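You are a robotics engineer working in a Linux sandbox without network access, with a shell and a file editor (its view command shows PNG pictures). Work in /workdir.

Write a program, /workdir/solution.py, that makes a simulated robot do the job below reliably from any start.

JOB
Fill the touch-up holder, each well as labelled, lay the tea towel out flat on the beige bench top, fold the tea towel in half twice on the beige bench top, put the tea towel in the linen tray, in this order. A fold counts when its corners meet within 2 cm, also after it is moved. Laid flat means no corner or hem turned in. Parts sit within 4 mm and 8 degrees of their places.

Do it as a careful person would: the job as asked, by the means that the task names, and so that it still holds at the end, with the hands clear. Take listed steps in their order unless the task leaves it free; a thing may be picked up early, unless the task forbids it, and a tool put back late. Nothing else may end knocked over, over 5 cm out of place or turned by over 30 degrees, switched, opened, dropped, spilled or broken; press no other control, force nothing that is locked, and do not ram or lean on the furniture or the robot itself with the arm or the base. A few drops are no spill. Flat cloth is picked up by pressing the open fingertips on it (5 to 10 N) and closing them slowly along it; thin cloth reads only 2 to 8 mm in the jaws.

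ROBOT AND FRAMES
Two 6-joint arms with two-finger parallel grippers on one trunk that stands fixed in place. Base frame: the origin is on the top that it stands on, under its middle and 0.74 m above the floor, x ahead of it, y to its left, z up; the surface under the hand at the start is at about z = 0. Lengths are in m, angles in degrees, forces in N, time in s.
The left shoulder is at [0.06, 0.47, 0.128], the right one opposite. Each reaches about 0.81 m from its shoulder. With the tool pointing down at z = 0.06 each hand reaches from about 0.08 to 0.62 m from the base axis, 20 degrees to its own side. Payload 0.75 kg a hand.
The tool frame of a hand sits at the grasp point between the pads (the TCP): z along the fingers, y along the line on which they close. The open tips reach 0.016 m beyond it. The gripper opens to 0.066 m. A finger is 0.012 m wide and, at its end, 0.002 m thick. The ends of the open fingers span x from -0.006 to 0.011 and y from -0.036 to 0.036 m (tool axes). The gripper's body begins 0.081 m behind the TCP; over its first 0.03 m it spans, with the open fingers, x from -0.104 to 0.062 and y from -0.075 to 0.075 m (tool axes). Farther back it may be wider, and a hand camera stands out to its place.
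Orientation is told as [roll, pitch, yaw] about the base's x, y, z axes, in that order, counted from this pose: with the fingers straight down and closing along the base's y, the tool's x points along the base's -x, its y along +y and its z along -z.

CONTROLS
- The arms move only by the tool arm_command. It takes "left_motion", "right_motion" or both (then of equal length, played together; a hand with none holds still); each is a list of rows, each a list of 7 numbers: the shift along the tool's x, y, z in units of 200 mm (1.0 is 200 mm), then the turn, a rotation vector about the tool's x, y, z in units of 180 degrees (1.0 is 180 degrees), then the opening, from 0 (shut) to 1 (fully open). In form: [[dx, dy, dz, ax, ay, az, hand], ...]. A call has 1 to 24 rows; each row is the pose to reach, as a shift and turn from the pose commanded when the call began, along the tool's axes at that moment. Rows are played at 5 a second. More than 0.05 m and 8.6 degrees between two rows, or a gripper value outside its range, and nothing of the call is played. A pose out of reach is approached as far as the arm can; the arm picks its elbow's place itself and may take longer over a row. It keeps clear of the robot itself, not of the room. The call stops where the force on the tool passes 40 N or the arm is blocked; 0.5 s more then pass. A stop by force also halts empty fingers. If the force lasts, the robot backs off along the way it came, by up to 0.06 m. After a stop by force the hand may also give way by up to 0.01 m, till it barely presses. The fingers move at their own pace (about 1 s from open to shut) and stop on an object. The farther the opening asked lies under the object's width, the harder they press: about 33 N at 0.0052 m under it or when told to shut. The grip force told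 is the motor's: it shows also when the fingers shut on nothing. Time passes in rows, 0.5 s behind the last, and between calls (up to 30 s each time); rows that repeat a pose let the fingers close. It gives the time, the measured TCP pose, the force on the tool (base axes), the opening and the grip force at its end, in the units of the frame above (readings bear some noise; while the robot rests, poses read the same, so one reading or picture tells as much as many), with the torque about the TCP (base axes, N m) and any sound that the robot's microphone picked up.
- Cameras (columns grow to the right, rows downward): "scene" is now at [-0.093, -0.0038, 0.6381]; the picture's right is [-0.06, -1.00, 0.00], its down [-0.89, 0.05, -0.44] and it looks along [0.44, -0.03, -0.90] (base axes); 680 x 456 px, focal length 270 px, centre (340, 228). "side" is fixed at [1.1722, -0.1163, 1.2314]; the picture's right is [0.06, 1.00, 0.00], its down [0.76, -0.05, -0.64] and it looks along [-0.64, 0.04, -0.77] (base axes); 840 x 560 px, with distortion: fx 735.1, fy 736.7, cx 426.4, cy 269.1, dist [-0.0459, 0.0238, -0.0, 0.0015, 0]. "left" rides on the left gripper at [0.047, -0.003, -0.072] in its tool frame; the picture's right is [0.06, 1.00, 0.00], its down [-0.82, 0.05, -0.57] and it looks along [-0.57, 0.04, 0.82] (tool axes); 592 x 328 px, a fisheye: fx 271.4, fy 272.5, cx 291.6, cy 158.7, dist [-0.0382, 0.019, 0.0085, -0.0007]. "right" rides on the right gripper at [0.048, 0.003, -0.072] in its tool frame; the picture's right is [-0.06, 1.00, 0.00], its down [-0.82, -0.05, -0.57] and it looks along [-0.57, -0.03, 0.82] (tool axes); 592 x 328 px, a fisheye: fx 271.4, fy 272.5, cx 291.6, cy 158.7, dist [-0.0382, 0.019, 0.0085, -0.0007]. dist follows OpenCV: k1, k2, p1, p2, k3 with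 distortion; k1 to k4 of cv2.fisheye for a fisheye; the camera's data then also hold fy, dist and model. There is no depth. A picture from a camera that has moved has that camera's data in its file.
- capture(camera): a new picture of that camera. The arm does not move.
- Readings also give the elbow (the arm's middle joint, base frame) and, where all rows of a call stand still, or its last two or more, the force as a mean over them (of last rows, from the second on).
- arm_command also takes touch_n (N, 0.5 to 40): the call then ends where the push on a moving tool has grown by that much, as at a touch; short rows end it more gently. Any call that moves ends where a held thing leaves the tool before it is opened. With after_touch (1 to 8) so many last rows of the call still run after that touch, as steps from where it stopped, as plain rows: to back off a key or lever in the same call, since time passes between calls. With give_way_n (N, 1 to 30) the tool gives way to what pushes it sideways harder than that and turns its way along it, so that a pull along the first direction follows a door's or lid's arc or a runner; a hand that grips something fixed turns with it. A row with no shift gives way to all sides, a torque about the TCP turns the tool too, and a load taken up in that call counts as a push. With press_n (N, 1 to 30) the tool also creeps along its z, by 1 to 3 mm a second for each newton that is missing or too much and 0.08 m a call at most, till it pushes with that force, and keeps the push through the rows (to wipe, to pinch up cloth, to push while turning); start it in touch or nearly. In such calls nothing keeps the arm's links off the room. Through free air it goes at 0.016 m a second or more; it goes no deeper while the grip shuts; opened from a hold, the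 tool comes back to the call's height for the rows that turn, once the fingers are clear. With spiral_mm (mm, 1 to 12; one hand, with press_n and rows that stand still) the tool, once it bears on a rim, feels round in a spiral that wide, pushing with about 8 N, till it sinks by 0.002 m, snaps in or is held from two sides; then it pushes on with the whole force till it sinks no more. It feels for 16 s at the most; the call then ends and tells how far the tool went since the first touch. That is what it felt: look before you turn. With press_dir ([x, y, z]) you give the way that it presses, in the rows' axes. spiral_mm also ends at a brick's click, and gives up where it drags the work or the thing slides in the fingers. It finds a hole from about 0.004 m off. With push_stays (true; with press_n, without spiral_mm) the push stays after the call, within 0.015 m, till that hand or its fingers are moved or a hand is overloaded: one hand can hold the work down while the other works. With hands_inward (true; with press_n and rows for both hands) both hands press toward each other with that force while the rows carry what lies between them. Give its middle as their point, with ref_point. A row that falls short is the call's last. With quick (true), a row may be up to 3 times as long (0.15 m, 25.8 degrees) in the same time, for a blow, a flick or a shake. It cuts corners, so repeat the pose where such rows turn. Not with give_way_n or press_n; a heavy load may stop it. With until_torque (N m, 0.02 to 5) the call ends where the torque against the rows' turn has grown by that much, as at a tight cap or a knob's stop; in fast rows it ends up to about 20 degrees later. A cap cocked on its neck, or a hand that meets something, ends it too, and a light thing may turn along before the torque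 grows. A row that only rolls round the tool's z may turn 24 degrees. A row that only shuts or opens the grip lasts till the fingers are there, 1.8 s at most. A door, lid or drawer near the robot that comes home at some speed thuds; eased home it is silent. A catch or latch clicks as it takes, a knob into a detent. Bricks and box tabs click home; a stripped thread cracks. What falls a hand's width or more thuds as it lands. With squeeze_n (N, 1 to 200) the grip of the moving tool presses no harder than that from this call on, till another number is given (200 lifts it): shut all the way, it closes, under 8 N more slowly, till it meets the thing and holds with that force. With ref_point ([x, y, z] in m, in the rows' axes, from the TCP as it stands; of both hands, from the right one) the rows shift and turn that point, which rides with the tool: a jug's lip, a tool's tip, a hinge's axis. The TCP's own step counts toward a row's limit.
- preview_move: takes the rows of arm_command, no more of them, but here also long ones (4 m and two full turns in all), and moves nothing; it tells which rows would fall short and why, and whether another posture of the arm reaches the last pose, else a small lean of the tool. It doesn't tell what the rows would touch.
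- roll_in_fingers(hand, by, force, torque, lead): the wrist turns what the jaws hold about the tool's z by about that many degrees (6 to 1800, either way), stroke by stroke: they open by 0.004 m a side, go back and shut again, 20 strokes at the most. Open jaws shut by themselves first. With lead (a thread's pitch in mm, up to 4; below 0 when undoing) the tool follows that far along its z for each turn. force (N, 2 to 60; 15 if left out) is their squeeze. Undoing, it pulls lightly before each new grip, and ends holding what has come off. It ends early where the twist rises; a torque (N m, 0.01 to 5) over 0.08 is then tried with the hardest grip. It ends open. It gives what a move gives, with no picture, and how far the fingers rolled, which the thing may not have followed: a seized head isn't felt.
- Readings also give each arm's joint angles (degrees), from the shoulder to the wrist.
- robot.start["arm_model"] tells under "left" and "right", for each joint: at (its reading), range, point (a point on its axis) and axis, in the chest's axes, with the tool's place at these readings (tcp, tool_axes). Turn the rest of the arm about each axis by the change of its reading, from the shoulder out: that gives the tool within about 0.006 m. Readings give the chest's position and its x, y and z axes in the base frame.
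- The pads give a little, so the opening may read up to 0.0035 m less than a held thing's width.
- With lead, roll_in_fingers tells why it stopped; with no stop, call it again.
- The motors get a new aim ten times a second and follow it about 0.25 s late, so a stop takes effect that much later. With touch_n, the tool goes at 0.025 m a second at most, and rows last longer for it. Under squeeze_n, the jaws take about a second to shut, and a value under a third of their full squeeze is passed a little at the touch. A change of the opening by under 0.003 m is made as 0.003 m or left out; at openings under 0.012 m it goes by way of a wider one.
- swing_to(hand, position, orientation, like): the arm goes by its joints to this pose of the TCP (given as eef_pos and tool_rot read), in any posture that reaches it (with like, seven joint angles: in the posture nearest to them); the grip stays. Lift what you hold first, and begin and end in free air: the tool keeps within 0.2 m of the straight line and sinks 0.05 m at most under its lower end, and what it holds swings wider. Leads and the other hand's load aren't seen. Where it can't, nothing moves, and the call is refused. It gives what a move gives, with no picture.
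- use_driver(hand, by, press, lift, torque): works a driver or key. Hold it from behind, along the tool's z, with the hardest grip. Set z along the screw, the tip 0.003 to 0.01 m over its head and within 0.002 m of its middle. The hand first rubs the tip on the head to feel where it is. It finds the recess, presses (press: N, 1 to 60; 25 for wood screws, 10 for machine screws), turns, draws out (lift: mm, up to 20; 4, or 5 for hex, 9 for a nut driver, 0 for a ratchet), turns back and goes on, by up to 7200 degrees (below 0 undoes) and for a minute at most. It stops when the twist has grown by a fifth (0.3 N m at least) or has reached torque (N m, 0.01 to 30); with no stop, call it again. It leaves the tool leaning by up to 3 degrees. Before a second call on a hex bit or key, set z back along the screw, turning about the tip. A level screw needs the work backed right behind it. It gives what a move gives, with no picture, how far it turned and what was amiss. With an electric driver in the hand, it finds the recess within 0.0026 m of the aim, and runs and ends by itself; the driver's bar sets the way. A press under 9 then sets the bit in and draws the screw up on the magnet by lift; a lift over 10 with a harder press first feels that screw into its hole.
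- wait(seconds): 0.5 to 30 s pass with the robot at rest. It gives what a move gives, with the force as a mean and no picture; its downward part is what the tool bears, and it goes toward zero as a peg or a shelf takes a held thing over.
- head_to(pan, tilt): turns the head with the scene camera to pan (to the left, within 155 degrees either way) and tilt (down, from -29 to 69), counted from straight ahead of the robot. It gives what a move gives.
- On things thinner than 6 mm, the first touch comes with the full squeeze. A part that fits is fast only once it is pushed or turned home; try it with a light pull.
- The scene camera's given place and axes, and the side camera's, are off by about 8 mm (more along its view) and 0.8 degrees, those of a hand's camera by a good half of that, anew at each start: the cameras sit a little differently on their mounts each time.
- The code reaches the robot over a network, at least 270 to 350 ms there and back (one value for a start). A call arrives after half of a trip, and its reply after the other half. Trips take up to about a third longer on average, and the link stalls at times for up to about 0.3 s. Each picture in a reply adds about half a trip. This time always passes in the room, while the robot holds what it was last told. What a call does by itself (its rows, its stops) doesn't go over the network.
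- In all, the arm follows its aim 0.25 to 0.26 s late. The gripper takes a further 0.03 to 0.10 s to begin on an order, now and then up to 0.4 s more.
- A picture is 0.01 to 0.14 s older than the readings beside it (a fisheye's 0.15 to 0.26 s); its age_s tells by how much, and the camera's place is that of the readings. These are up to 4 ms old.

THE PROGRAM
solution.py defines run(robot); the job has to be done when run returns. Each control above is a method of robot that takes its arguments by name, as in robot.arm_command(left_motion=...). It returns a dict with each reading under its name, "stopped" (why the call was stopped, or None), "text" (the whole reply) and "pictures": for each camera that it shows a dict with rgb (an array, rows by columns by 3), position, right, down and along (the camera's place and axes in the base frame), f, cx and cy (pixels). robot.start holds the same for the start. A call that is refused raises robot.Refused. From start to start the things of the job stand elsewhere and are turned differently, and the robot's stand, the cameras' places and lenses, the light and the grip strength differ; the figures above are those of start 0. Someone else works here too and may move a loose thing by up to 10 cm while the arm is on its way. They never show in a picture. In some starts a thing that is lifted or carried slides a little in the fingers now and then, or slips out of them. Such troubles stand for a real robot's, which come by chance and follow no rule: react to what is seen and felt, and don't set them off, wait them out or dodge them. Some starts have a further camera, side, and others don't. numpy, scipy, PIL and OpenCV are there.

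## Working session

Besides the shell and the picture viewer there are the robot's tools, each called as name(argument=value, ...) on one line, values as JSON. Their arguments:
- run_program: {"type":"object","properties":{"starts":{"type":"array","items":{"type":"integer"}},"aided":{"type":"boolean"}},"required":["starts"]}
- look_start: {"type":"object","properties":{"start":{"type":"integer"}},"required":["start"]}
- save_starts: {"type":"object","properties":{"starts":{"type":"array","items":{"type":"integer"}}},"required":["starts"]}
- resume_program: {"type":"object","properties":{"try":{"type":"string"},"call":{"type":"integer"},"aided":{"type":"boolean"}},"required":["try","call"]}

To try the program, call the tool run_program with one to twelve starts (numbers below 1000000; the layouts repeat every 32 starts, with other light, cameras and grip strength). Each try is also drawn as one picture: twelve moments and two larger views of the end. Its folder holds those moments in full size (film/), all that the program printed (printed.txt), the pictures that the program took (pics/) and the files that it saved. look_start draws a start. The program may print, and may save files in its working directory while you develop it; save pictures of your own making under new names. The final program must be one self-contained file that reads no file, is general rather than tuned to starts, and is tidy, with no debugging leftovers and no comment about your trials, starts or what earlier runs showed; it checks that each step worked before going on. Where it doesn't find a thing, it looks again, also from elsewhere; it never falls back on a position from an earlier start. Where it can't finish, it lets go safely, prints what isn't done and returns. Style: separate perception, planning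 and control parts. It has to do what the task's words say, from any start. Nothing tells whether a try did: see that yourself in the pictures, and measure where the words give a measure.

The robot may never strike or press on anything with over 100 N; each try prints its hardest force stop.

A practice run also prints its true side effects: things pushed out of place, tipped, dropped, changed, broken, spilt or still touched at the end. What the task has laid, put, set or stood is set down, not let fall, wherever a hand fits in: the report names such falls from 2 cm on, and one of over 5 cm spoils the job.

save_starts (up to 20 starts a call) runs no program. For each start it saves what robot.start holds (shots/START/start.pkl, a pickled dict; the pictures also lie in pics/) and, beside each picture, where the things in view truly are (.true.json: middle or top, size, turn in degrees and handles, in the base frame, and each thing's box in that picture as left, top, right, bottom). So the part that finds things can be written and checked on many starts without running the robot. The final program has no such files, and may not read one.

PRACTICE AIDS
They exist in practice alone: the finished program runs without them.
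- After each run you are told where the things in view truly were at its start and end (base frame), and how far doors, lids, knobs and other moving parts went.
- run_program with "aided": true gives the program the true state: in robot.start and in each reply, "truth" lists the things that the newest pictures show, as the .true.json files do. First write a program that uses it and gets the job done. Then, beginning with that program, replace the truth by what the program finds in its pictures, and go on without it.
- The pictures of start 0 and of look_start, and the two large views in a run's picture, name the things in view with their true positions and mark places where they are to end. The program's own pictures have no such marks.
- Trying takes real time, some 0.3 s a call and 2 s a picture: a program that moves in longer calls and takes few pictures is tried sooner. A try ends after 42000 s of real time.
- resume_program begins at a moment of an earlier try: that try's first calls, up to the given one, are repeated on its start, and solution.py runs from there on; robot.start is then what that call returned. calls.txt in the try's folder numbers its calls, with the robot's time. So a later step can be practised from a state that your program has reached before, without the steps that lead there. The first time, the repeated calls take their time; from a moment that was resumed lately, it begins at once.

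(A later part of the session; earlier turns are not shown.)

```bash
cd /workdir && cat exp/tw.py exp/tw2.py exp/tw3.py exp/tw4.py exp/e22.py exp/e23.py; cat build.py dev/both.sh dev/lg.sh
```

```text
exec(open('/workdir/exp/resume.py').read())
def begin(robot,cal):
    rig=Rig(robot); holder,bench=load_cal(rig,cal); save_cal(rig,holder,bench)
    for a in rig.arms: a.told_gap=FULL_GAP if a.gap>0.02 else 0.0
    rig.overview()
    return rig,holder,bench
def corners(): return np.array(DEV['truth']['tea towel']['own_corners'])
def snap(rig,name,cams=('side',)):
    ims=[]
    for c in cams:
        im=rig.capture(c).rgb
        ims.append(im[60:500,130:680] if c=='side' else im)
    H=max(i.shape[0] for i in ims)
    show(name, np.hstack([np.pad(i,((0,H-i.shape[0]),(0,0),(0,0))) for i in ims]))
    t=DEV['truth'].get('tea towel'); c=corners()
    log(name,t['own_corners'],'open',t['lies_open'],'top',t['top_z'],'sides',length(c-np.roll(c,-1,0)).round(3),'diag',length(c[:2]-c[2:]).round(3))
    return c
def state(*arms):
    for a in arms: log('   ',a.side,'pos',a.pose.p,'err',((a.read.p-a.command.p)*1000).round(),'F',a.force,'gap',a.gap)
def cloth_mask(view):
    blue,_=blue_tint(view.colour)
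    core=(blue>0.04)&(view.blocked==0)
    return core,blue>-0.075
def cloth_chart(view,centre,reach,cell=0.002,z=0.003):
    ch=Chart.around(centre,reach,cell); col,seen=ch.draw(view,view.colour,z)
    blue,_=blue_tint(col); core=(blue>0.04)&seen
    near=ndimage.distance_transform_edt(~core)*cell<0.008
    m=ndimage.binary_fill_holes(ndimage.binary_opening((blue>-0.075)&near&seen))
    return ch,col,m
def inward(view,c,z=0.003):
    ch,col,m=cloth_chart(view,c,0.05,z=z); P=ch.places[m&(length(ch.places-c[:2])<0.04)]
    return unit(P.mean(0)-c[:2])
def tip_pose(a,tip,closing=None,least=0,lean_to=None):
    """fingertips' middle at tip; closing = heading of the line on which the fingers close"""
    K=a.kinematics; az=K.azimuth(tip)
    best=None
    for lean in np.radians(np.arange(least,80,2.5)):
        for dy in np.radians([0,10,-10,20,-20,30,-30,45,-45,60,-60,90]):
            if dy and lean<np.radians(10)+abs(dy)/2: continue
            yaw=az if closing is None else az+wrap(closing-np.pi/2-az+dy,np.pi)
            R=pointing_down(yaw,lean); pose=Pose(np.array(tip)-R@FINGERTIP,R)
            if K.margin(pose)>0.06: return pose
    raise Trouble('out of reach %s'%tip)
def tip(a): return placed(a.pose,FINGERTIP)
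def pinch(rig,goals,gap=0.035,press=6,rows=8):
    """goals: arm -> pose with the tips at the bench"""
    rig.travel({a:[raised(a.aim,max(a.aim.p[2],0.17))]+arc(a.kinematics,raised(a.aim,max(a.aim.p[2],0.17)),raised(g,0.15)) for a,g in goals.items()},gap=gap)
    for a in goals: rig.regain_command(a)
    rig.travel({a:[raised(g,0.06)] for a,g in goals.items()},speed=0.12)
    for a,g in goals.items():
        rig.home_in(a,raised(g,g.p[2]-0.012),touch_n=4); state(a)
        rig.grip([a],0.0,rows=rows,press_n=press,press_dir=(-UP@a.command.R).tolist()); state(a)
def carry(rig,tips,speed=0.15,**kw):
    """tips: arm -> list of tip points; the hands keep their yaw and lean as needed"""
    routes={}
    for a,pts in tips.items():
        routes[a]=[]; closing=heading(a.aim.R[:,1])
        for p in pts: routes[a].append(air_pose(a,p,closing))
    return rig.travel(routes,speed=speed,**kw)
def air_pose(a,p,closing=None):
    K=a.kinematics; az=K.azimuth(p); yaw=heading(a.aim.R[:,1])-np.pi/2 if closing is None else closing-np.pi/2
    yaw=az+wrap(yaw-az)
    for lean in np.radians(np.arange(0,100,2.5)):
        R=pointing_down(yaw,lean,az); pose=Pose(np.array(p)-R@FINGERTIP,R)
        if K.margin(pose)>0.06: return pose
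    raise Trouble('out of reach %s'%p)
def corner_in(ch,m,near,outward,reach=0.08):
    P=ch.places[m]; P=P[length(P-near[:2])<reach]
    for _ in range(4):
        s=P@outward; t=P[s>s.max()-0.001].mean(0); Q=P[length(P-t)<0.035]; d=unit(Q.mean(0)-t); outward=-d
        P=P[length(P-t)<0.05]
    return t,d,np.degrees(len(Q)*ch.cell**2/(0.035**2/2))
def cross(rig,goals,z=0.17,**kw):
    def route(a,g):
        s=raised(a.aim,max(a.aim.p[2],z)); return [s]+arc(a.kinematics,s,raised(g,max(z,g.p[2])))+[g]
    rig.travel({a:route(a,g) for a,g in goals.items()},**kw)
    for a in goals: rig.regain_command(a)
def take_corner(rig,a,t,d,inset=0.022,closing=np.pi/2,gap=0.035,name='corner',side=0.0):
    g=tip_pose(a,at(t+inset*d,0.0),heading(d)+closing)
    cross(rig,{a:Pose(g.p-0.11*g.R[:,2]*0+0.11*UP,g.R)},gap=FULL_GAP,rest=1)
    v=rig.look(a); ch,col,m=cloth_chart(v,t,0.09,0.001); t2,d2,ang=corner_in(ch,m,t,-d,0.05)
    dump(name,view_state(v))
    im=np.clip(col,0,255).astype(np.uint8).copy(); im[m^ndimage.binary_erosion(m)]=(255,0,0)
    P=lambda p:tuple(int(x) for x in ((p-ch.low)/ch.cell)[::-1]); cv2.line(im,P(t2),P(t2+inset*d2),(0,255,0),1); show(name,cv2.resize(im[::-1,::-1],None,fx=2,fy=2))
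    c=corners(); i=length(c[:,:2]-t2).argmin(); log('corner',t,'->',t2,'d',d2,'angle %.0f'%ang,'truth',i,((c[i]-at(t2,0))*1000).round())
    for k in range(3):
        g=tip_pose(a,at(t2+(inset+0.01*k)*d2,0.0),heading(d2)+closing)
        if length(turn_between(g.R,a.aim.R))>1.2: cross(rig,{a:raised(g,0.12)})
        rig.move(a,raised(g,g.p[2]+0.07),raised(g,g.p[2]+0.03),speed=0.12,gap=gap)
        rig.home_in(a,raised(g,g.p[2]-0.012),touch_n=5)
        rig.grip([a],0.0,rows=8,press_n=6,press_dir=(-UP@a.command.R).tolist()); state(a)
        rig.shift(a,0.03*UP,speed=0.1)
        if a.gap>0.0008: break
    rig.regain_command(a)
    return a.pose.R.T@at(d2,0)
def shake(rig,arms,v,n=4,**kw):
    tr={a:[Pose(a.command.p+s*np.array(v),a.command.R) for s in [1,-1]*n+[0]] for a in arms}
    rig.play(tr,{a:[a.told_gap]*(2*n+1) for a in arms},**kw)
def fly(rig,a,*pts,speed=0.2,**kw):
    """to tip points with the fingers closing across the arm"""
    route=[]; last=a.aim
    for p in pts:
        route.append(air_pose(a,p,a.kinematics.azimuth(p)+np.pi/2))
    return rig.move(a,*(arc(a.kinematics,a.aim,route[0])+route[1:]),speed=speed,**kw)
def head_tip(rig,near,outward,name):
    v=rig.overview(); ch,col,m=cloth_chart(v,near,0.25); dump(name,view_state(v))
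    m=largest_patch(m&(length(ch.places-near)<0.2)); return corner_in(ch,m,near,outward,0.2)[:2]
exec(open('/workdir/exp/tw.py').read())
def tool_at(tip,R): return Pose(np.asarray(tip,float)-R@FINGERTIP,R)
def bench_pose(a,spot,ridge,z=0.0,prefer=0.0,slack=60):
    """both tips on the bench, the ridge between them along this heading"""
    K=a.kinematics; best=None
    for dev in np.radians(np.arange(-slack,slack+1,10)):
        for flip in (0,np.pi):
            for lean in np.radians(np.arange(-45,46,5)):
                yaw=ridge+dev+flip; R=pointing_down(yaw,lean); g=tool_at(at(spot,z),R)
                cost=2*abs(dev)+abs(lean*(1 if flip==0 else -1)-prefer)+0.1*abs(wrap(yaw-K.azimuth(spot)))
                if best and cost>=best[0]: continue
                if abs(wrap(yaw-K.azimuth(spot)))<2.6 and min(K.margin(g),K.margin(raised(g,g.p[2]+0.10)))>0.10: best=(cost,g,dev,lean,flip)
    if best is None: raise Trouble('no pinch at %s'%spot)
    log('   pinch plan',a.side,spot,'dev/lean/flip',np.degrees(best[2:]).round()); return best[1]
def air(a,p,yaw,least=0.0,toward=None):
    K=a.kinematics; az=K.azimuth(p) if toward is None else toward
    for lean in np.arange(least,1.9,0.02):
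        g=tool_at(p,pointing_down(yaw,lean,az))
        if K.margin(g)>0.13: return g
    raise Trouble('out of reach %s'%p)
def yaw_of(R):
    z=R[:,2]; ax=np.cross(z,-UP); n=length(ax)
    Q=turn(ax/max(n,1e-9)*np.arctan2(n,-z[2]))@R
    return heading(-Q[:,0])
def path(a,pts,yaws=None,n=4,**kw):
    """poses along tip points; yaw relative to the arm's azimuth never passes the roll limit"""
    K=a.kinematics; p0=placed(a.aim,FINGERTIP); y0=yaw_of(a.aim.R); out=[]
    r0=wrap(y0-K.azimuth(p0))
    for i,p in enumerate(pts):
        p=np.array(p,float); y1=y0 if yaws is None or yaws[i] is None else yaws[i]
        r1=np.clip(wrap(y1-K.azimuth(p)),-2.7,2.7)
        for t in np.linspace(0,1,n+1)[1:]:
            q=p0+t*(p-p0); out.append(air(a,q,K.azimuth(q)+r0+t*(r1-r0),**kw))
        p0,y0,r0=p,y1,r1
    return out
def go(rig,moves,speed=0.18,**kw):
    """moves: arm -> (points, ridge headings or None)"""
    routes={}
    for a,(pts,ridges) in moves.items():
        if ridges is not None and np.ndim(ridges)==0: ridges=[ridges]*len(pts)
        routes[a]=path(a,pts,None if ridges is None else [None if r is None else r+a.flip for r in ridges])
    return rig.travel(routes,speed=speed,**kw)
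def pinch2(rig,a,spot,ridge,gap=FULL_GAP,press=7,rows=12,z=0.0,lift=0.03,**kw):
    g=bench_pose(a,spot,ridge,z,**kw); a.flip=0.0 if abs(wrap(yaw_of(g.R)-ridge))<np.pi/2 else np.pi
    s=raised(a.aim,max(a.aim.p[2],0.12))
    rig.travel({a:[s]+arc(a.kinematics,s,raised(g,0.115))+[raised(g,0.05)]},gap=gap); rig.regain_command(a)
    rig.home_in(a,raised(g,g.p[2]-0.012),touch_n=5); z0=a.pose.p[2]
    rig.grip([a],gap,rows=3,press_n=press,press_dir=(-UP@a.command.R).tolist()); z1=a.pose.p[2]
    rig.grip([a],0.0,rows=rows,press_n=press,press_dir=(-UP@a.command.R).tolist()); z2=a.pose.p[2]; g2=a.gap
    if lift: rig.shift(a,lift*UP,speed=0.1,rest=2); rig.regain_command(a)
    c=corners(); i=length(c-tip(a)).argmin()
    log('   pinched',a.side,'tipz',(np.array([z0,z1,z2])-g.p[2]+z)*1000,'gap',g2,a.gap,'off',((tip(a)[:2]-spot[:2])*1000).round(),'corner',i,'in hand',((c[i]-tip(a))@a.pose.R*1000).round())
    return a.gap>0.0008
def stretch(rig,x,y,z,halves,ridges,limit=14,cams=None):
    L,R=rig.arms; F0=None
    for half in halves:
        go(rig,{L:([[x,y+half,z]],ridges[0]),R:([[x,y-half,z]],ridges[1])},speed=0.2 if F0 is None else 0.05,rest=2)
        F=R.force[1]-L.force[1]
        if F0 is None: F0=F
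        log('   half %.3f dist %.3f'%(half,length(tip(L)-tip(R))),'F',L.force,R.force,'err',((L.read.p-L.command.p)*1000).round(),((R.read.p-R.command.p)*1000).round(),L.gap,R.gap)
        if cams: snap(rig,'half%.0f'%(half*1000),cams)
        if F-F0>limit: break
    return half
def close_on(rig,a,press,rows):
    while True:
        left=max(1,int(np.ceil(rows*a.gap/FULL_GAP)))
        if not rig.grip([a],0.0,rows=left,press_n=press,press_dir=(-UP@a.command.R).tolist()): return
def pinch2(rig,a,spot,ridge,gap=FULL_GAP,press=7,rows=12,z=0.0,lift=0.03,high=0.115,**kw):
    g=bench_pose(a,spot,ridge,z,**kw); a.flip=0.0 if abs(wrap(yaw_of(g.R)-ridge))<np.pi/2 else np.pi
    s=raised(a.aim,max(a.aim.p[2],high))
    rig.travel({a:[s]+arc(a.kinematics,s,raised(g,high))+[raised(g,g.p[2]+0.03)]},gap=gap); rig.regain_command(a)
    rig.home_in(a,raised(g,g.p[2]-0.012),touch_n=5); z0=a.pose.p[2]
    close_on(rig,a,press,rows); z2=a.pose.p[2]; g2=a.gap
    if lift: rig.shift(a,lift*UP,speed=0.1,rest=2); rig.regain_command(a)
    c=corners(); i=length(c-tip(a)).argmin()
    log('   pinched',a.side,'tipz',((np.array([z0,z2])-g.p[2]+z)*1000).round(1),'gap',g2,a.gap,'off',((tip(a)[:2]-spot[:2])*1000).round(),'corner',i,'in hand',((c[i]-tip(a))@a.pose.R*1000).round())
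    return a.gap>0.0008
def pull_taut(rig,force=4):
    L,R=rig.arms
    for k in range(6):
        a=rig.arms[k%2]; b=rig.other(a); u=unit((tip(a)-tip(b))*[1,1,0]); p=tip(a); t=DEV['t']
        rig.grip([a],0.0,rows=10,press_n=force,press_dir=(u@a.command.R).tolist())
        moved=(tip(a)-p)@u
        log('   pull',a.side,'moved %.3f dist %.3f dt %.1f'%(moved,length(tip(L)-tip(R)),DEV['t']-t),'F',L.force,R.force,'z',tip(L)[2].round(3),tip(R)[2].round(3),L.gap,R.gap,[(k,v) for k,v in DEV['reply'].items() if 'press' in k or 'went' in k])
        if moved<0.012: break
    for a in rig.arms: rig.regain_command(a)
    return length(tip(L)-tip(R))/2
def release(rig,arms,gap=0.04,up=0.08):
    rig.grip(arms,gap,rows=4)
    rig.travel({a:[raised(a.aim,a.aim.p[2]+up)] for a in arms},speed=0.12)
def truth_corner(rig,i):
    c=corners()[i]; v=rig.overview(); return c[:2],inward(v,c)
def lay(rig,y,half,ridges,x0=0.44,x1=0.16,z0=0.31,z1=0.02,speed=0.12):
    L,R=rig.arms
    return go(rig,{a:([[x0,y+s*half,z0],[x0-0.3*(x0-x1),y+s*half,z0-0.33*(z0-z1)],[x1,y+s*half,z1]],r) for a,s,r in ((L,1,ridges[0]),(R,-1,ridges[1]))},speed=speed)
def truth_corner(rig,i):
    v=rig.overview(); c=corners()[i]; ch,col,m=cloth_chart(v,c,0.09)
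    P=ch.places[m&(length(ch.places-c[:2])<0.06)]; d=unit(P.mean(0)-c[:2])
    return c[:2],corner_in(ch,m,c,-d,0.05)[1]
def take(rig,a,i,tries=((0.03,0.045),(0.04,0.06),(0.05,0.066))):
    t,d=truth_corner(rig,i)
    for inset,gap in tries:
        if pinch2(rig,a,t+inset*d,heading(d),gap=gap,high=0.10): return True
        rig.capture('side'); t=corners()[i,:2]
    snap(rig,'missed'); raise Trouble('missed')
def pull_taut(rig,step=0.005,most=0.56,extra=3,verbose=True):
    L,R=rig.arms; last=length(tip(L)-tip(R)); slow=0; k=0
    while last<most:
        u=unit((tip(L)-tip(R))*[1,1,0])
        rig.travel({a:[Pose(a.aim.p+s*step*u,a.aim.R)] for a,s in ((L,1),(R,-1))},speed=0.03,rest=1)
        d=length(tip(L)-tip(R)); k+=1
        lag=(L.command.p-L.read.p)@u-(R.command.p-R.read.p)@u
        if verbose: log('   pull dist %.4f grew %.1f lag %.1f'%(d,(d-last)*1000,lag*1000),'F',L.force@u,R.force@u,L.gap,R.gap)
        if min(L.gap,R.gap)<0.0006: snap(rig,'lost'); raise Trouble('lost')
        slow=slow+1 if k>2 and d-last<step else 0; last=d
        if slow>=extra or (R.force-L.force)@u>34: break
    return last/2
def pull_taut(rig,step=0.005,most=0.56,extra=0.004,verbose=False):
    L,R=rig.arms; lags=[]; ds=[]
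    while length(tip(L)-tip(R))<most:
        u=unit((tip(L)-tip(R))*[1,1,0])
        rig.travel({a:[Pose(a.aim.p+s*step*u,a.aim.R)] for a,s in ((L,1),(R,-1))},speed=0.03,rest=1)
        ds.append(length(tip(L)-tip(R))); lags.append((L.command.p-L.read.p)@u-(R.command.p-R.read.p)@u)
        if min(L.gap,R.gap)<0.0006: log(np.round(ds,3),np.round(lags,4)*1000); snap(rig,'lost'); raise Trouble('lost')
        if len(lags)>2 and lags[-1]-min(lags[1:])>extra+0.001: break
    log('   pull',np.round(ds,3),np.round(lags,4)*1000)
    return ds[-1]/2
def pinch3(rig,a,centre,u,gap,anchor=0.0,press=6,speed=0.025,high=0.10,z=0.0,hop=False,**kw):
    """closing along u; the finger on the +u side stays still where anchor is 1"""
    ridge=heading(u)+np.pi/2; g=bench_pose(a,centre,ridge,z,slack=0,**kw); a.flip=0.0 if abs(wrap(yaw_of(g.R)-ridge))<np.pi/2 else np.pi
    s=raised(a.aim,max(a.aim.p[2],high))
    rig.travel({a:[s]+arc(a.kinematics,s,raised(g,high))+[raised(g,g.p[2]+0.035)]},gap=gap); rig.regain_command(a)
    rig.home_in(a,raised(g,g.p[2]+0.014),speed=0.05)
    rig.home_in(a,raised(g,g.p[2]-0.012),touch_n=5); p0=tip(a)
    for _ in range(4):
        n=max(1,int(np.ceil(a.gap/(speed*0.2)))); sh=np.arange(1,n+1)/n
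        tr=[Pose(a.command.p+at(u,0)*anchor*a.gap/2*k,a.command.R) for k in sh]
        if not rig.play({a:tr},{a:a.gap*(1-sh)},press_n=press,press_dir=(-UP@a.command.R).tolist()): break
    p1=tip(a); g2=a.gap
    rig.shift(a,0.035*UP,speed=0.1,rest=2); rig.regain_command(a); rig.capture('side')
    c=corners(); i=length(c-tip(a)).argmin(); e=c[i]-tip(a)
    log('   pinched',a.side,'down at',((p0-at(centre,0))*1000).round(),'slid',((p1-p0)[:2]@u*1000).round(),'gap',g2,a.gap,'corner',i,'u,ridge,z',(np.array([e[:2]@u,e[:2]@left_of(u),e[2]])*1000).round())
< truncated lines 250-415 >
....p[:2]-g.p[:2])>0.08 or length(turn_between(a.aim.R,g.R))>0.5:
        rig.travel({a:[s]+arc(a.kinematics,s,raised(g,high))+[raised(g,g.p[2]+above)]},gap=gap)
    else: rig.move(a,raised(a.aim,max(a.aim.p[2],g.p[2]+above)),raised(g,g.p[2]+above),gap=gap,rest=4)
    rig.regain_command(a); return g
def down(a): return (-UP@a.command.R).tolist()
def touch(rig,a,g):
    rig.home_in(a,raised(g,g.p[2]+0.018),speed=0.05)
    rig.home_in(a,raised(g,g.p[2]-0.012),touch_n=5)
def rise(rig,a,dz=0.04,**kw): rig.shift(a,dz*UP,speed=0.1,**kw); rig.regain_command(a)
def near_look(rig,a,p,name,yaw=None,lean=0.0,dist=0.13):
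    az=a.kinematics.azimuth(p)
    for l in np.radians(np.arange(np.degrees(lean),70,5)):
        g=looking_at(at(p,0),pointing_down(az if yaw is None else yaw,l),dist)
        while g.p[2]<0.055: g=Pose(g.p-0.005*g.R[:,2],g.R)
        if a.kinematics.margin(g)>0.05: break
    s=raised(a.aim,max(a.aim.p[2],0.06)); rig.move(a,s,*arc(a.kinematics,s,g),gap=FULL_GAP,rest=2)
    v=rig.look(a); show(name,v.rgb[0:250,130:460]); dump(name,view_state(v)); return v
def tell(rig,name,ref=None):
    rig.capture('side'); t=DEV['truth']['tea towel']; c=corners()
    log(name,'corners',(c*1000).round().astype(int).tolist() if ref is None else ((c-ref)*1000).round().astype(int).tolist(),'sides',(length(c-np.roll(c,-1,0))*1000).round(),'open',t['lies_open'],'top',t['top_z']); return c
exec(open('/workdir/exp/tw3.py').read())
from scipy.spatial import cKDTree
class Room(Obstacles):
    def __init__(self,arms,holder,tray):
        super().__init__(arms,holder,{k:seat_in(holder,k) for k in KINDS}); self.tray=tray
    def clearance(self,points):
        local=(points-self.tray.p)@self.tray.R; out=(np.abs(local[:,:2])-[0.1485,0.1185]).max(axis=1)
        return min(super().clearance(points),np.hypot(np.maximum(abs(out)-0.002,0),np.maximum(local[:,2]-0.03,0)).min())
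HAND_TREE=cKDTree(hand_skin(0.04)); HAND_FEW=hand_skin(0.04)[::3]
def link_pts(K,pose):
    e,w,_=K.links(K.inverse(pose)); return np.vstack([np.linspace(K.shoulder,e,6),np.linspace(e,w,7)])
def apart(Ka,a,Kb,b):
    la,lb=link_pts(Ka,a),link_pts(Kb,b)
    return min(HAND_TREE.query((placed(a,HAND_FEW)-b.p)@b.R,distance_upper_bound=0.06)[0].min(),HAND_TREE.query((la-b.p)@b.R)[0].min()-0.05,
               HAND_TREE.query((lb-a.p)@a.R)[0].min()-0.05,length(la[:,None]-lb).min()-0.10)
def room_for(K,pose,gap):
    return min(ROOM.clearance(placed(pose,hand_skin(round(gap,3)))),length(link_pts(K,pose)[:,:2]).min()-0.085)
def setup(robot,cal='/workdir/runs/016_start0/cal.pkl'):
    global ROOM
    rig,holder,bench=begin(robot,cal); rig.capture('side'); T=DEV['truth']; t=T['linen tray']; h=T['touch-up holder']
    ROOM=Room([a.kinematics for a in rig.arms],flat_pose(h['centre'][:2],np.radians(h['yaw']-90)),flat_pose(t['centre'][:2],np.radians(t['yaw']-90)))
    return rig
def plan_pinch(rig,a,centre,u,gap,slack=0,then=None,z=0.0,avoid=True):
    """then: (yaw change, place) that the hand has to get to afterwards"""
    K=a.kinematics; b=rig.other(a); opts=[]
    for dev in np.radians(np.arange(-slack,slack+1,15)):
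        for flip in (0,np.pi):
            yaw=heading(u)+np.pi/2+dev+flip; r=wrap(yaw-K.azimuth(centre))
            r2=r if then is None else r+then[0]-wrap(K.azimuth(then[1])-K.azimuth(centre))
            if max(abs(r),abs(r2))>2.75: continue
            for lean in np.radians(np.arange(-40,41,5)):
                opts.append((2*abs(dev)+abs(lean)+0.1*max(abs(r),abs(r2)),tool_at(at(centre,z),pointing_down(yaw,lean)),dev,lean,r))
    for cost,g,dev,lean,r in sorted(opts,key=lambda o:o[0]):
        if min(K.margin(g),K.margin(raised(g,g.p[2]+0.05)))>0.10 and room_for(K,g,gap)>0.008 and (not avoid or apart(K,g,b.kinematics,b.aim)>0.015):
            log('   plan',a.side,centre,'dev/lean/roll',np.degrees([dev,lean,r]).round(),'room %.3f apart %.3f'%(room_for(K,g,gap),apart(K,g,b.kinematics,b.aim))); return g
    raise Trouble('no pinch for %s at %s'%(a.side,centre))
def hold_pose(K,p,yaw,least=0.0):
    for lean in np.arange(least,2.0,0.03):
        g=tool_at(p,pointing_down(yaw,lean,K.azimuth(p)))
        if K.margin(g)>0.15: return g
    raise Trouble('out of reach %s'%p)
def approach(rig,a,g,gap,high):
    K=a.kinematics; over=raised(g,g.p[2]+0.035)
    if length(a.aim.p[:2]-g.p[:2])>0.06 or length(turn_between(a.aim.R,g.R))>0.5:
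        s=raised(a.aim,max(a.aim.p[2],high)); route=[s]+arc(K,s,hold_pose(K,at(placed(g,FINGERTIP),high-0.016),yaw_of(g.R)))+[over]
    else: route=[raised(a.aim,max(a.aim.p[2],over.p[2])),over]
    b=rig.other(a); log('   route room %.3f apart %.3f'%(min(room_for(K,p,gap) for p in route),min(apart(K,p,b.kinematics,b.aim) for p in route)))
    rig.move(a,*route,gap=gap,rest=2); rig.regain_command(a)
def take(rig,a,centre,u,gap,press=6,high=0.15,squeeze=12,lift=0.03,deeper=0.0,step=0.005,**kw):
    for k in range(3):
        g=plan_pinch(rig,a,centre,u,gap,**kw); approach(rig,a,g,gap,high); touch(rig,a,g); z0=tip(a)[2]
        for _ in range(5):
            if not rig.grip([a],0.0,rows=max(1,int(a.gap/step)),press_n=press,press_dir=down(a),squeeze_n=squeeze): break
        p=tip(a); g1=a.gap; rise(rig,a,lift,rest=2)
        log('   take',a.side,'try',k,'gap',gap,'->',g1,a.gap,'z0 %.1f'%(z0*1000),'at',((p-at(centre,0))*1000).round())
        if a.gap>0.001: return p
        gap=min(FULL_GAP,gap+0.008); press+=1.5; centre=centre+deeper
    snap(rig,'missed'); raise Trouble('missed')
def pair_route(rig,ways,fine=0.04):
    """ways: (left tip, right tip, yaw change from now)"""
    L,R=rig.arms; y0=[yaw_of(a.aim.R) for a in rig.arms]; last=[placed(a.aim,FINGERTIP) for a in rig.arms]+[0.0]; out={L:[],R:[]}; worst=[1,1]
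    for w in ways:
        w=[np.array(w[0],float),np.array(w[1],float),w[2] if len(w)>2 else last[2]]; n=int(max(length(w[0]-last[0]),length(w[1]-last[1]))/fine)+1
        for t in np.arange(1,n+1)/n:
            pl,pr,dy=(p+t*(q-p) for p,q in zip(last,w))
            for least in np.arange(0,0.8,0.05):
                gl,gr=hold_pose(L.kinematics,pl,y0[0]+dy,least),hold_pose(R.kinematics,pr,y0[1]+dy,least); d=apart(L.kinematics,gl,R.kinematics,gr)
                if d>0.02: break
            out[L].append(gl); out[R].append(gr); worst=np.minimum(worst,[d,min(room_for(L.kinematics,gl,0.0),room_for(R.kinematics,gr,0.0))])
        last=w
    log('   pair route apart, room',worst); return out
def both(rig,ways,speed=0.12,**kw): return rig.travel(pair_route(rig,ways),speed=speed,**kw)
def cshow(rig,name):
    ims=[rig.look(a) for a in rig.arms]; show(name,np.hstack([v.rgb[0:280,100:490] for v in ims])); dump(name,[view_state(v) for v in ims])
def zfold(rig,held,free,L0,inset,half,x0,y,turned,name,low=0.03):
    """held/free: corner numbers or functions giving the points; inset: fingertips from the held hem; lays along +x and comes back"""
    L,R=rig.arms; Lh=L0-inset; H=L0/2
    W=lambda s,z,h=None,dy=None: ([x0+s,y+(h or half),z],[x0+s,y-(h or half),z])+(() if dy is None else (dy,))
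    mid=(tip(L)+tip(R))/2; e=(tip(L)-tip(R))*[1,1,0]/2; ways=[]
    for t in (0.25,0.5,0.75,1.0):
        m=at(mid[:2]+(np.array([x0,y])-mid[:2])*t,0.03+(Lh+0.03)*min(1,t*1.25)); q=about_z(turned*max(0,(t-0.4)/0.6))@e
        ways.append((m+q,m-q,turned*max(0,(t-0.4)/0.6)))
    both(rig,ways,speed=0.15,rest=3); snap(rig,name+'hang')
    both(rig,[W(0,Lh+0.02),W(0.06,Lh-0.04),W(H+0.04,Lh-H-0.005)],speed=0.1,rest=2); snap(rig,name+'half')
    c=corners(); tl,tr=free(c); u=unit(tl-tr); f=-left_of(u); m=(tl+tr)/2; log('   bottom hem',tl,tr,'heading %.1f'%np.degrees(heading(f)))
    V=lambda s,z: (at(m+s*f+half*u,z),at(m+s*f-half*u,z))
    r=H-inset; ways=[V(H-r*np.cos(t)*0.97,0.01+r*np.sin(t)*0.93) for t in np.radians([80,65,50,35])]
    both(rig,ways,speed=0.08,rest=1); snap(rig,name+'over'); cshow(rig,name+'overh')
    c=corners(); tl,tr=free(c); u=unit(tl-tr); f=-left_of(u); m=(tl+tr)/2; log('   bottom hem',tl,tr)
    goal=V(inset,low); err=[tip(a)-placed(a.aim,FINGERTIP) for a in rig.arms]
    both(rig,[(goal[0]-err[0]*[1,1,0],goal[1]-err[1]*[1,1,0])],speed=0.06,rest=1); settle(rig,dict(zip(rig.arms,goal)))
    snap(rig,name+'down'); cshow(rig,name+'downh'); log('   tips off',[((tip(a)-g)*1000).round() for a,g in zip(rig.arms,goal)])
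    let_go(rig,[L,R],0.04,0.10); cshow(rig,name+'freeh'); park(rig,L,R); snap(rig,name); pairs(name)
def arc_poses(a,p0,p1,R0,T,tilt,yaw=0.0,height=0.85,z1=0.015,least=0.0):
    """tip from p0 to p1 over an arc; the fingers end pointing back toward the fold by tilt"""
    f=unit((p1-p0)[:2]); span=length((p1-p0)[:2]); out=[]; y0=yaw_of(R0); K=a.kinematics
    for t in T:
        p=at(p0[:2]+f*span*(1-np.cos(np.pi*t))/2,z1+0.015*(1-t)+height*span/2*np.sin(np.pi*t))
        R=pointing_down(y0+yaw*t,tilt*max(0,2*t-0.8)/1.2,heading(-f)); az=K.azimuth(p); ax=np.array([np.sin(az),-np.cos(az),0])
        for lean in np.arange(least,1.5,0.02):
            g=tool_at(p,turn(ax*lean)@R)
            if K.margin(g)>0.12: break
        else: raise Trouble('reach %s %s'%(a.side,p))
        out.append(g)
    log('   arc',a.side,'room %.3f'%min(room_for(K,g,0.0) for g in out)); return out
def sweep(rig,a,crease,outward,r=0.02,z=0.005,start=150):
    g=plan_pinch(rig,a,crease,outward,0.0,slack=0,z=z,avoid=False); o=at(outward,0)
    P=lambda ang,rr=r: Pose(g.p+rr*(np.cos(ang)*o+np.sin(ang)*UP),g.R)
    s=P(np.radians(start),r*1.5); rig.move(a,raised(a.aim,max(a.aim.p[2],0.075)),raised(s,0.075),gap=0.0,rest=3); rig.regain_command(a)
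    rig.home_in(a,s,speed=0.06); e=a.aim.p-a.pose.p
    rig.move(a,*[Pose(P(t).p+e,g.R) for t in np.radians([start,120,90,60,30])],speed=0.04)
    rig.home_in(a,Pose(P(0).p-0.012*UP+0.004*o,g.R),touch_n=5); rig.grip([a],0.0,rows=3,press_n=5,press_dir=down(a)); rise(rig,a,0.07)
def press_drag(rig,moves,press=2,n=5,gap=None):
    """moves: arm -> shift; the arms are in touch"""
    tr={a:[Pose(a.command.p+at(v,0)*k/n,a.command.R) for k in range(1,n+1)] for a,v in moves.items()}
    a=next(iter(moves)); return rig.play(tr,{a:[a.told_gap if gap is None else gap]*n for a in moves},press_n=press,**({} if len(moves)>1 else dict(press_dir=down(a))))
def land(rig,a,spot,u,gap=0.0,high=0.075,z=0.0,**kw):
    g=plan_pinch(rig,a,spot,u,gap,z=z,**kw); approach(rig,a,g,gap,high); touch(rig,a,g); return g
def pull(rig,step=0.003,extra=0.003,most=0.5):
    L,R=rig.arms; lags=[]; ds=[]
    while length(tip(L)-tip(R))<most:
        u=unit((tip(L)-tip(R))*[1,1,0])
        rig.travel({a:[Pose(a.aim.p+s*step*u,a.aim.R)] for a,s in ((L,1),(R,-1))},speed=0.03,rest=1)
        ds.append(length(tip(L)-tip(R))); lags.append((L.command.p-L.read.p)@u-(R.command.p-R.read.p)@u)
        if min(L.gap,R.gap)<0.0006: log(np.round(ds,3),np.round(lags,4)*1000); snap(rig,'lost'); raise Trouble('lost')
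        if len(lags)>2 and lags[-1]-min(lags[1:])>extra: break
    log('   pull',np.round(ds,3),np.round(lags,4)*1000); return ds[-1]
def middle_lift(rig,spots,u,half,shift,name,gap=0.053,squeeze=12,press=6,tilt=0.0,order=None,taut=0.002):
    """spots: arm -> pinch place on the fold line; u: the way the fold edge is led in the end; shift: where the fold edge ends, along u"""
    L,R=rig.arms; P={}; rig.capture('side'); c0=corners()
    for a in order or rig.arms:
        P[a]=take(rig,a,spots[a](),u,gap,lift=0.02,squeeze=squeeze,press=press); tell(rig,'  after pinch',c0)
    cshow(rig,name+'pinched'); U=at(u,0); m=(P[L]+P[R])/2; e=unit(P[L]-P[R])*(length(P[L]-P[R])+taut)/2
    W=lambda s,z:(at(m+e+s*U,z),at(m-e+s*U,z))
    both(rig,[W(0,0.06),W(0,half*0.6),W(shift-half*0.8,half+0.025)],speed=0.1,rest=3); tell(rig,'  lifted'); d=pull(rig); snap(rig,name+'hang'); pairs(name+'hang')
    e=unit(e)*(d+taut)/2; s0=shift-half-0.005
    both(rig,[W(s0,half+0.005),W(s0+0.05,half-0.035),W(shift-0.035,0.035),W(shift,0.016)],speed=0.08,rest=1); snap(rig,name+'down'); cshow(rig,name+'down')
    rig.grip([L,R],0.03,rows=4); rig.travel({a:[raised(a.aim,0.10)] for a in rig.arms},speed=0.08); cshow(rig,name+'free'); park(rig,L,R); snap(rig,name); pairs(name)
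exec(open('/workdir/exp/tw4.py').read())
def run(robot):
    rig=setup(robot); L,R=rig.arms; P={}; out,gap,side=0.005,0.045,0.022; M={}
    for a,i,j,k in ((L,2,3,1),(R,1,0,2)):
        rig.capture('side'); c=corners()[:,:2]; u=unit(c[j]-c[i]); v=unit(c[k]-c[i])
        P[a]=take(rig,a,c[i]+(out+gap/2)*u+side*v,u,gap,deeper=0.004*u,lift=0.02)
    rig.capture('side'); c=corners()[:,:2]; routes={}; G={}; half=pull_taut(rig,step=0.003,extra=0.002); rig.capture('side'); c=corners()[:,:2]
    v=unit(c[3]-c[0]); f=-left_of(v); m=(c[0]+c[3])/2; log('half',half)
    for a,s in ((L,1),(R,-1)):
        G[a]=at(m+(out+gap/2+0.024)*f+s*half*v,0.015); routes[a]=arc_poses(a,tip(a),G[a],a.aim.R,np.linspace(0.1,1,10),np.radians(0))
    rig.travel(routes,speed=0.1,rest=1); settle(rig,G); c=tell(rig,'down'); cshow(rig,'down')
    rig.grip([L,R],0.05,rows=5); c=tell(rig,'opened'); cshow(rig,'opened'); rig.travel({a:[raised(a.aim,0.08)] for a in rig.arms},speed=0.05); snap(rig,'free'); c=tell(rig,'free')
    for press in (1,4):
        a,i,s=(L,2,1) if press==1 else (R,1,-1)
        c=tell(rig,'before'); land(rig,a,c[i,:2]-0.007*f-s*0.015*v,f,z=0.004); c=tell(rig,'landed',c)
        for k in range(4):
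            press_drag(rig,{a:-0.012*f},press); tell(rig,'dragged %d %s'%(press,tip(a)),c)
        rise(rig,a,0.07); tell(rig,'up',c); snap(rig,'up')
    cshow(rig,'end')
exec(open('/workdir/exp/tw4.py').read())
def run(robot):
    rig=setup(robot); L,R=rig.arms
    def axes():
        c=corners()[:,:2]; v=unit(c[3]-c[0]); return c,v,-left_of(v)
    def near(): c,v,f=axes(); return (c[0]+c[3])/2+0.015*f-0.002*v
    def far(): c,v,f=axes(); return (c[1]+c[2])/2-0.010*f
    c,v,f=axes()
    middle_lift(rig,{L:far,R:near},v,0.2175,0.11,'f1',order=[R,L])
import sys,glob,re
mode=sys.argv[1] if len(sys.argv)>1 else 'dev'
txt=''.join(open(f).read() for f in sorted(glob.glob('/workdir/src/*.py')))
if mode=='release':
    txt=''.join(l for l in txt.splitlines(True) if not l.rstrip().endswith('# dev'))
    open('/workdir/solution.py','w').write(txt)
else:
    open('/workdir/dev/sol.py','w').write(txt)
    if mode!='lib':
        if len(sys.argv)>2: txt+='\n\n'+open(sys.argv[2]).read()
        open('/workdir/solution.py','w').write(txt)
compile(txt,'solution.py','exec')
print('built',mode,len(txt.splitlines()),'lines')
#!/bin/bash
cd /workdir; python3 dev/sm.py last ${1:-4} ${2:-1.15} side; cp tmp/a.png tmp/b.png; python3 dev/sm.py last 2 0.9 hand; python3 -c "
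import cv2,numpy as np
a=cv2.imread('tmp/a.png'); b=cv2.imread('tmp/b.png'); W=max(a.shape[1],b.shape[1])
cv2.imwrite('tmp/a.png',np.vstack([np.pad(i,((0,0),(0,W-i.shape[1]),(0,0))) for i in (b,a)]))"
#!/bin/bash
cd /workdir; d=$(ls -d runs/* | tail -1); echo $d; grep -v "stopped in row\|pinch plan" $d/log.txt | cut -c1-${1:-250}; tail -5 $d/printed.txt | cut -c1-300
```

```bash
cd /workdir && cat exp/tw3.py | head -130; cat exp/resume.py; cat exp/e21.py
```

```text
exec(open('/workdir/exp/tw2.py').read())
def grab(rig,a,centre,u,gap,press=6,high=0.125,step=0.005,squeeze=None,lift=0.04,z=0.0,tries=3,deeper=None):
    """pinch with retries; returns where the tips were when shut"""
    for k in range(tries):
        ridge=heading(u)+np.pi/2; g=bench_pose(a,centre,ridge,z,slack=0); a.flip=0.0 if abs(wrap(yaw_of(g.R)-ridge))<np.pi/2 else np.pi
        s=raised(a.aim,max(a.aim.p[2],high))
        if k==0: rig.travel({a:[s]+arc(a.kinematics,s,raised(g,high))+[raised(g,g.p[2]+0.035)]},gap=gap)
        else: rig.move(a,raised(g,g.p[2]+0.035),gap=gap,rest=4)
        rig.regain_command(a)
        rig.home_in(a,raised(g,g.p[2]+0.014),speed=0.05)
        rig.home_in(a,raised(g,g.p[2]-0.012),touch_n=5); z0=tip(a)[2]
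        for _ in range(5):
            n=max(1,int(a.gap/step)); kw={} if squeeze is None else dict(squeeze_n=squeeze)
            if not rig.grip([a],0.0,rows=n,press_n=press,press_dir=(-UP@a.command.R).tolist(),**kw): break
        p=tip(a); f=DEV['reply'][a.side+'_grip_force']; g1=a.gap
        rig.shift(a,lift*UP,speed=0.1,rest=2); rig.regain_command(a)
        log('   grab',a.side,'try',k,'gap',gap,'->',g1,a.gap,'force',f,DEV['reply'][a.side+'_grip_force'],'z0 %.1f'%(z0*1000),'at',((p-at(centre,0))*1000).round())
        if a.gap>0.001: return p
        gap=min(FULL_GAP,gap+0.008); press+=1.5
        if deeper is not None: centre=centre+deeper
    snap(rig,'missed'); raise Trouble('missed')
def let_go(rig,arms,gap=0.05,up=0.08):
    rig.grip(arms,gap,rows=4); rig.travel({a:[raised(a.aim,a.aim.p[2]+up)] for a in arms},speed=0.12)
def flat_error():
    return length(corners()-at(rect(),0)).max()
def cycle(rig,pair,y=-0.02,gap=0.05,out=0.010,drop=0.03,squeeze=None):
    L,R=rig.arms; rig.capture('side'); far=corners()[pair[0],0]>0.3; P={}; D={}
    for a,i in zip(rig.arms,pair):
        rig.capture('side'); c=rect(); t=corners()[i,:2]; v=rig.overview(); d=inward(v,corners()[i]) if flat_error()>0.04 else bis(c,i)
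        D[a]=d; P[a]=grab(rig,a,t+(out+gap/2)*d,d,gap,deeper=0.004*d,squeeze=squeeze,lift=0.03)
        if a is L and far: rig.move(L,*keep(L,[tip(L)+[0.0,0.02,0.0]]),speed=0.08)
    x0,s=(0.135,1) if far else (0.435,-1); both=((L,1),(R,-1)); inset=(out+gap)*0.707; hang=0.295-inset; half=0.2175-inset-0.005
    Q=lambda q,xz:[[x0+s*x,y+q*half,z] for x,z in xz]
    rig.travel({a:keep(a,Q(q,[(0.21,0.08),(0.15,0.17),(0.06,0.28),(0,0.33)])) for a,q in both},speed=0.15,rest=2)
    half=pull_taut(rig)-0.003; snap(rig,'hang')
    rig.travel({a:keep(a,Q(q,[(0,hang+0.02),(0.09,hang-0.06),(0.19,hang-0.16),(hang-0.01,0.045),(hang+0.015,drop+0.005)])) for a,q in both},speed=0.1,rest=1)
    settle(rig,{a:at(tip(a),drop) for a in rig.arms}); snap(rig,'down')
    let_go(rig,[L,R],up=0.12); report(rig,'LAID'); snap(rig,'laid')
def pairs(name):
    c=corners(); log(name,'pairs',[(i,j,(c[i]-c[j]).round(3).tolist(),round(float(length(c[i]-c[j])),3)) for i,j in ((0,1),(3,2),(0,3),(1,2))])
def mfold1(rig,s=-1,squeeze=None,gap=0.06):
    L,R=rig.arms; rig.capture('side'); c=rect()
    spots={a:((c[i]+c[j])/2+0.025*unit(c[k]-c[i]),unit(c[j]-c[i])) for a,i,j,k in ((L,3,2,0),(R,0,1,3))}
    P={a:grab(rig,a,*spots[a],gap,squeeze=squeeze,lift=0.025) for a in rig.arms}
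    rig.travel({a:keep(a,[P[a]+0.09*UP,P[a]+0.17*UP]) for a in P},speed=0.1,rest=4); snap(rig,'hang1'); pairs('hang1')
    rig.travel({a:keep(a,[P[a]+[s*x,0,z] for x,z in ((-0.06,0.15),(-0.04,0.115),(0.02,0.065),(0.06,0.025),(0.075,0.015))]) for a in P},speed=0.08,rest=1); snap(rig,'down1')
    let_go(rig,[L,R],0.035,0.14); park(rig,L,R); snap(rig,'fold1'); pairs('fold1')
def mfold2(rig,a,side,s=-1,squeeze=None):
    c=corners()[:,:2]; along=unit(c[3]+c[2]-c[0]-c[1]); centre=c.mean(0)+side*0.070*left_of(along)
    p=grab(rig,a,centre,along,FULL_GAP,press=8,squeeze=squeeze); u=s*at(along,0)
    rig.move(a,*keep(a,[p+0.1*UP,p+0.24*UP]),speed=0.1,rest=4); snap(rig,'hang2'); pairs('hang2')
    rig.move(a,*keep(a,[p+x*u+z*UP for x,z in ((-0.10,0.22),(-0.08,0.18),(0.01,0.10),(0.09,0.03),(0.11,0.018))]),speed=0.08,rest=1); snap(rig,'down2')
    let_go(rig,[a],0.035,0.14); park(rig,a); snap(rig,'fold2'); pairs('fold2')
def hover(rig,a,centre,u,gap,high=0.125,z=0.0,above=0.03):
    g=bench_pose(a,centre,heading(u)+np.pi/2,z,slack=0); s=raised(a.aim,max(a.aim.p[2],high))
    if length(a.aim.p[:2]-g.p[:2])>0.08 or length(turn_between(a.aim.R,g.R))>0.5:
        rig.travel({a:[s]+arc(a.kinematics,s,raised(g,high))+[raised(g,g.p[2]+above)]},gap=gap)
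    else: rig.move(a,raised(a.aim,max(a.aim.p[2],g.p[2]+above)),raised(g,g.p[2]+above),gap=gap,rest=4)
    rig.regain_command(a); return g
def down(a): return (-UP@a.command.R).tolist()
def touch(rig,a,g):
    rig.home_in(a,raised(g,g.p[2]+0.018),speed=0.05)
    rig.home_in(a,raised(g,g.p[2]-0.012),touch_n=5)
def rise(rig,a,dz=0.04,**kw): rig.shift(a,dz*UP,speed=0.1,**kw); rig.regain_command(a)
def near_look(rig,a,p,name,yaw=None,lean=0.0,dist=0.13):
    az=a.kinematics.azimuth(p)
    for l in np.radians(np.arange(np.degrees(lean),70,5)):
        g=looking_at(at(p,0),pointing_down(az if yaw is None else yaw,l),dist)
        while g.p[2]<0.055: g=Pose(g.p-0.005*g.R[:,2],g.R)
        if a.kinematics.margin(g)>0.05: break
    s=raised(a.aim,max(a.aim.p[2],0.06)); rig.move(a,s,*arc(a.kinematics,s,g),gap=FULL_GAP,rest=2)
    v=rig.look(a); show(name,v.rgb[0:250,130:460]); dump(name,view_state(v)); return v
def tell(rig,name,ref=None):
    rig.capture('side'); t=DEV['truth']['tea towel']; c=corners()
    log(name,'corners',(c*1000).round().astype(int).tolist() if ref is None else ((c-ref)*1000).round().astype(int).tolist(),'sides',(length(c-np.roll(c,-1,0))*1000).round(),'open',t['lies_open'],'top',t['top_z']); return c
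def save_cal(rig,holder,bench):
    key=tuple(np.round(DEV['truth']['cleaner bottle']['centre'][:2],2)) if 'truth' in DEV else None
    pickle.dump(dict(arms=[(a.kinematics.joint_errors,tuple(a.mount)) for a in rig.arms],head=tuple(rig.head_camera),holder=tuple(holder),bench=bench),open('cal.pkl','wb'))
def load_cal(rig,path):
    d=pickle.load(open(path,'rb'))
    for a,(j,m) in zip(rig.arms,d['arms']): a.kinematics.joint_errors=j; a.mount=Pose(*m)
    rig.head_camera=Pose(*d['head']); return Pose(*d['holder']),d['bench']
exec(open('/workdir/exp/tw4.py').read())
def run(robot):
    rig=setup(robot); L,R=rig.arms; P={}; out,gap,side=0.005,0.045,0.022; M={}
    for a,i,j,k in ((L,2,3,1),(R,1,0,2)):
        rig.capture('side'); c=corners()[:,:2]; u=unit(c[j]-c[i]); v=unit(c[k]-c[i])
        P[a]=take(rig,a,c[i]+(out+gap/2)*u+side*v,u,gap,deeper=0.004*u,lift=0.02)
    rig.capture('side'); c=corners()[:,:2]; routes={}; G={}; half=pull_taut(rig,step=0.003,extra=0.002); rig.capture('side'); c=corners()[:,:2]
    v=unit(c[3]-c[0]); f=-left_of(v); m=(c[0]+c[3])/2; log('half',half)
    for a,s in ((L,1),(R,-1)):
        G[a]=at(m+(out+gap/2+0.006)*f+s*half*v,0.015); routes[a]=arc_poses(a,tip(a),G[a],a.aim.R,np.linspace(0.1,1,10),np.radians(45))
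    rig.travel({a:r[:5] for a,r in routes.items()},speed=0.1); snap(rig,'mid')
    rig.travel({a:r[5:] for a,r in routes.items()},speed=0.1,rest=1); settle(rig,G); snap(rig,'down'); cshow(rig,'down')
    rig.grip([L,R],0.014,rows=3); rig.travel({a:[Pose(a.aim.p-0.03*a.aim.R[:,2],a.aim.R)] for a in rig.arms},speed=0.05); cshow(rig,'free'); snap(rig,'free'); pairs('free')
    for a,i,s in ((L,3,1),(R,0,-1)):
        c=corners()[:,:2]; sweep(rig,a,c[i]+(out+gap/2)*f-s*0.014*v,-f); rig.capture('side'); pairs('swept')
    cshow(rig,'swept'); park(rig,L,R); snap(rig,'end')
```

```bash
cd /workdir && cat runs/036_start0/printed.txt | tail -30; ls runs/036_start0 | head -60; cat runs/036_start0/log.txt | cut -c1-260 | tail -40
```

```text
cal.pkl
calls.txt
d0027_f1pinched.pkl
d0038_f1down.pkl
d0042_f1free.pkl
film
film.png
log.txt
pics
printed.txt
solution.py
v0027_f1pinched.jpg
v0034_f1hang.jpg
v0036_f1down.jpg
v0038_f1down.jpg
v0042_f1free.jpg
v0046_f1.jpg
[3 0]    plan right [ 0.1745 -0.0215] dev/lean/roll [  0.   0. -76.] room 0.062 apart 0.153
[3 0]    route room 0.065 apart 0.124
[7 697]    stopped: stopped in row 1 (right hand): the force on the tool changed by as much as was asked; the commanded pose now lies on the row's line, as far along as the tool got
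[10 705]    take right try 0 gap 0.053 -> 0.0133 0.0095 z0 1.8 at [2. 4. 2.]
[11 705]   after pinch corners [[-28, 40, 0], [-25, 1, 0], [6, 2, 0], [0, 5, 0]] sides [289. 423. 294. 397.] open 0.97 top 0.018
[11 705]    plan left [ 0.426  -0.0153] dev/lean/roll [ 0. 15. 53.] room 0.180 apart 0.028
[11 705]    route room 0.073 apart 0.048
[15 712]    stopped: stopped in row 1 (left hand): the force on the tool changed by as much as was asked; the commanded pose now lies on the row's line, as far along as the tool got
[18 720]    take left try 0 gap 0.053 -> 0.0 0.0 z0 0.1 at [ 4. -4. -1.]
[18 720]    plan left [ 0.426  -0.0153] dev/lean/roll [ 0. 15. 53.] room 0.179 apart 0.028
[18 720]    route room 0.184 apart 0.048
[21 724]    stopped: stopped in row 1 (left hand): the force on the tool changed by as much as was asked; the commanded pose now lies on the row's line, as far along as the tool got
[24 736]    take left try 1 gap 0.061 -> 0.01 0.0024 z0 -0.1 at [ 4. -5. -1.]
[25 736]   after pinch corners [[-34, 41, 0], [-32, 2, 0], [40, -65, 0], [44, 1, 0]] sides [288. 362. 292. 399.] open 0.89 top 0.024
[27 736]    pair route apart, room [0.0405 0.067 ]
[29 742]   lifted corners [[111, -95, 49], [384, -151, 3], [490, -75, 69], [213, -24, 10]] sides [282. 146. 288. 130.] open 0.17 top 0.235
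[33 748]    pull [0.258 0.261 0.264 0.269] [3.2 5.8 8.6 9.9]
[34 748] f1hang [[0.124, -0.075, 0.049], [0.403, -0.098, 0.001], [0.501, -0.079, 0.097], [0.224, -0.049, 0.016]] open 0.12 top 0.248 sides [0.284 0.138 0.29  0.108] diag [0.38  0.186]
[34 748] f1hang pairs [(0, 1, [-0.279, 0.023, 0.048], 0.284), (3, 2, [-0.277, 0.03, -0.081], 0.29), (0, 3, [-0.1, -0.026, 0.033], 0.108), (1, 2, [-0.098, -0.019, -0.096], 0.138)]
[34 748]    pair route apart, room [0.0557 0.059 ]
[36 754] f1down [[0.112, -0.084, 0.001], [0.398, -0.087, 0.001], [0.497, -0.028, 0.001], [0.219, -0.066, 0.001]] open 0.54 top 0.026 sides [0.286 0.115 0.281 0.109] diag [0.389 0.18 ]
[43 762]    SHORT right hand out of reach, approached as far as the arm can row 1 (row 1: the arm is stretched; short by 0.019 m and 0.0 degrees)
[46 764] f1 [[0.112, -0.083, 0.001], [0.398, -0.087, 0.001], [0.497, -0.028, 0.001], [0.219, -0.065, 0.001]] open 0.55 top 0.03 sides [0.286 0.115 0.28  0.109] diag [0.389 0.18 ]
[46 764] f1 pairs [(0, 1, [-0.286, 0.004, 0.0], 0.286), (3, 2, [-0.278, -0.037, 0.0], 0.28), (0, 3, [-0.107, -0.018, 0.0], 0.109), (1, 2, [-0.099, -0.059, 0.0], 0.115)]
```

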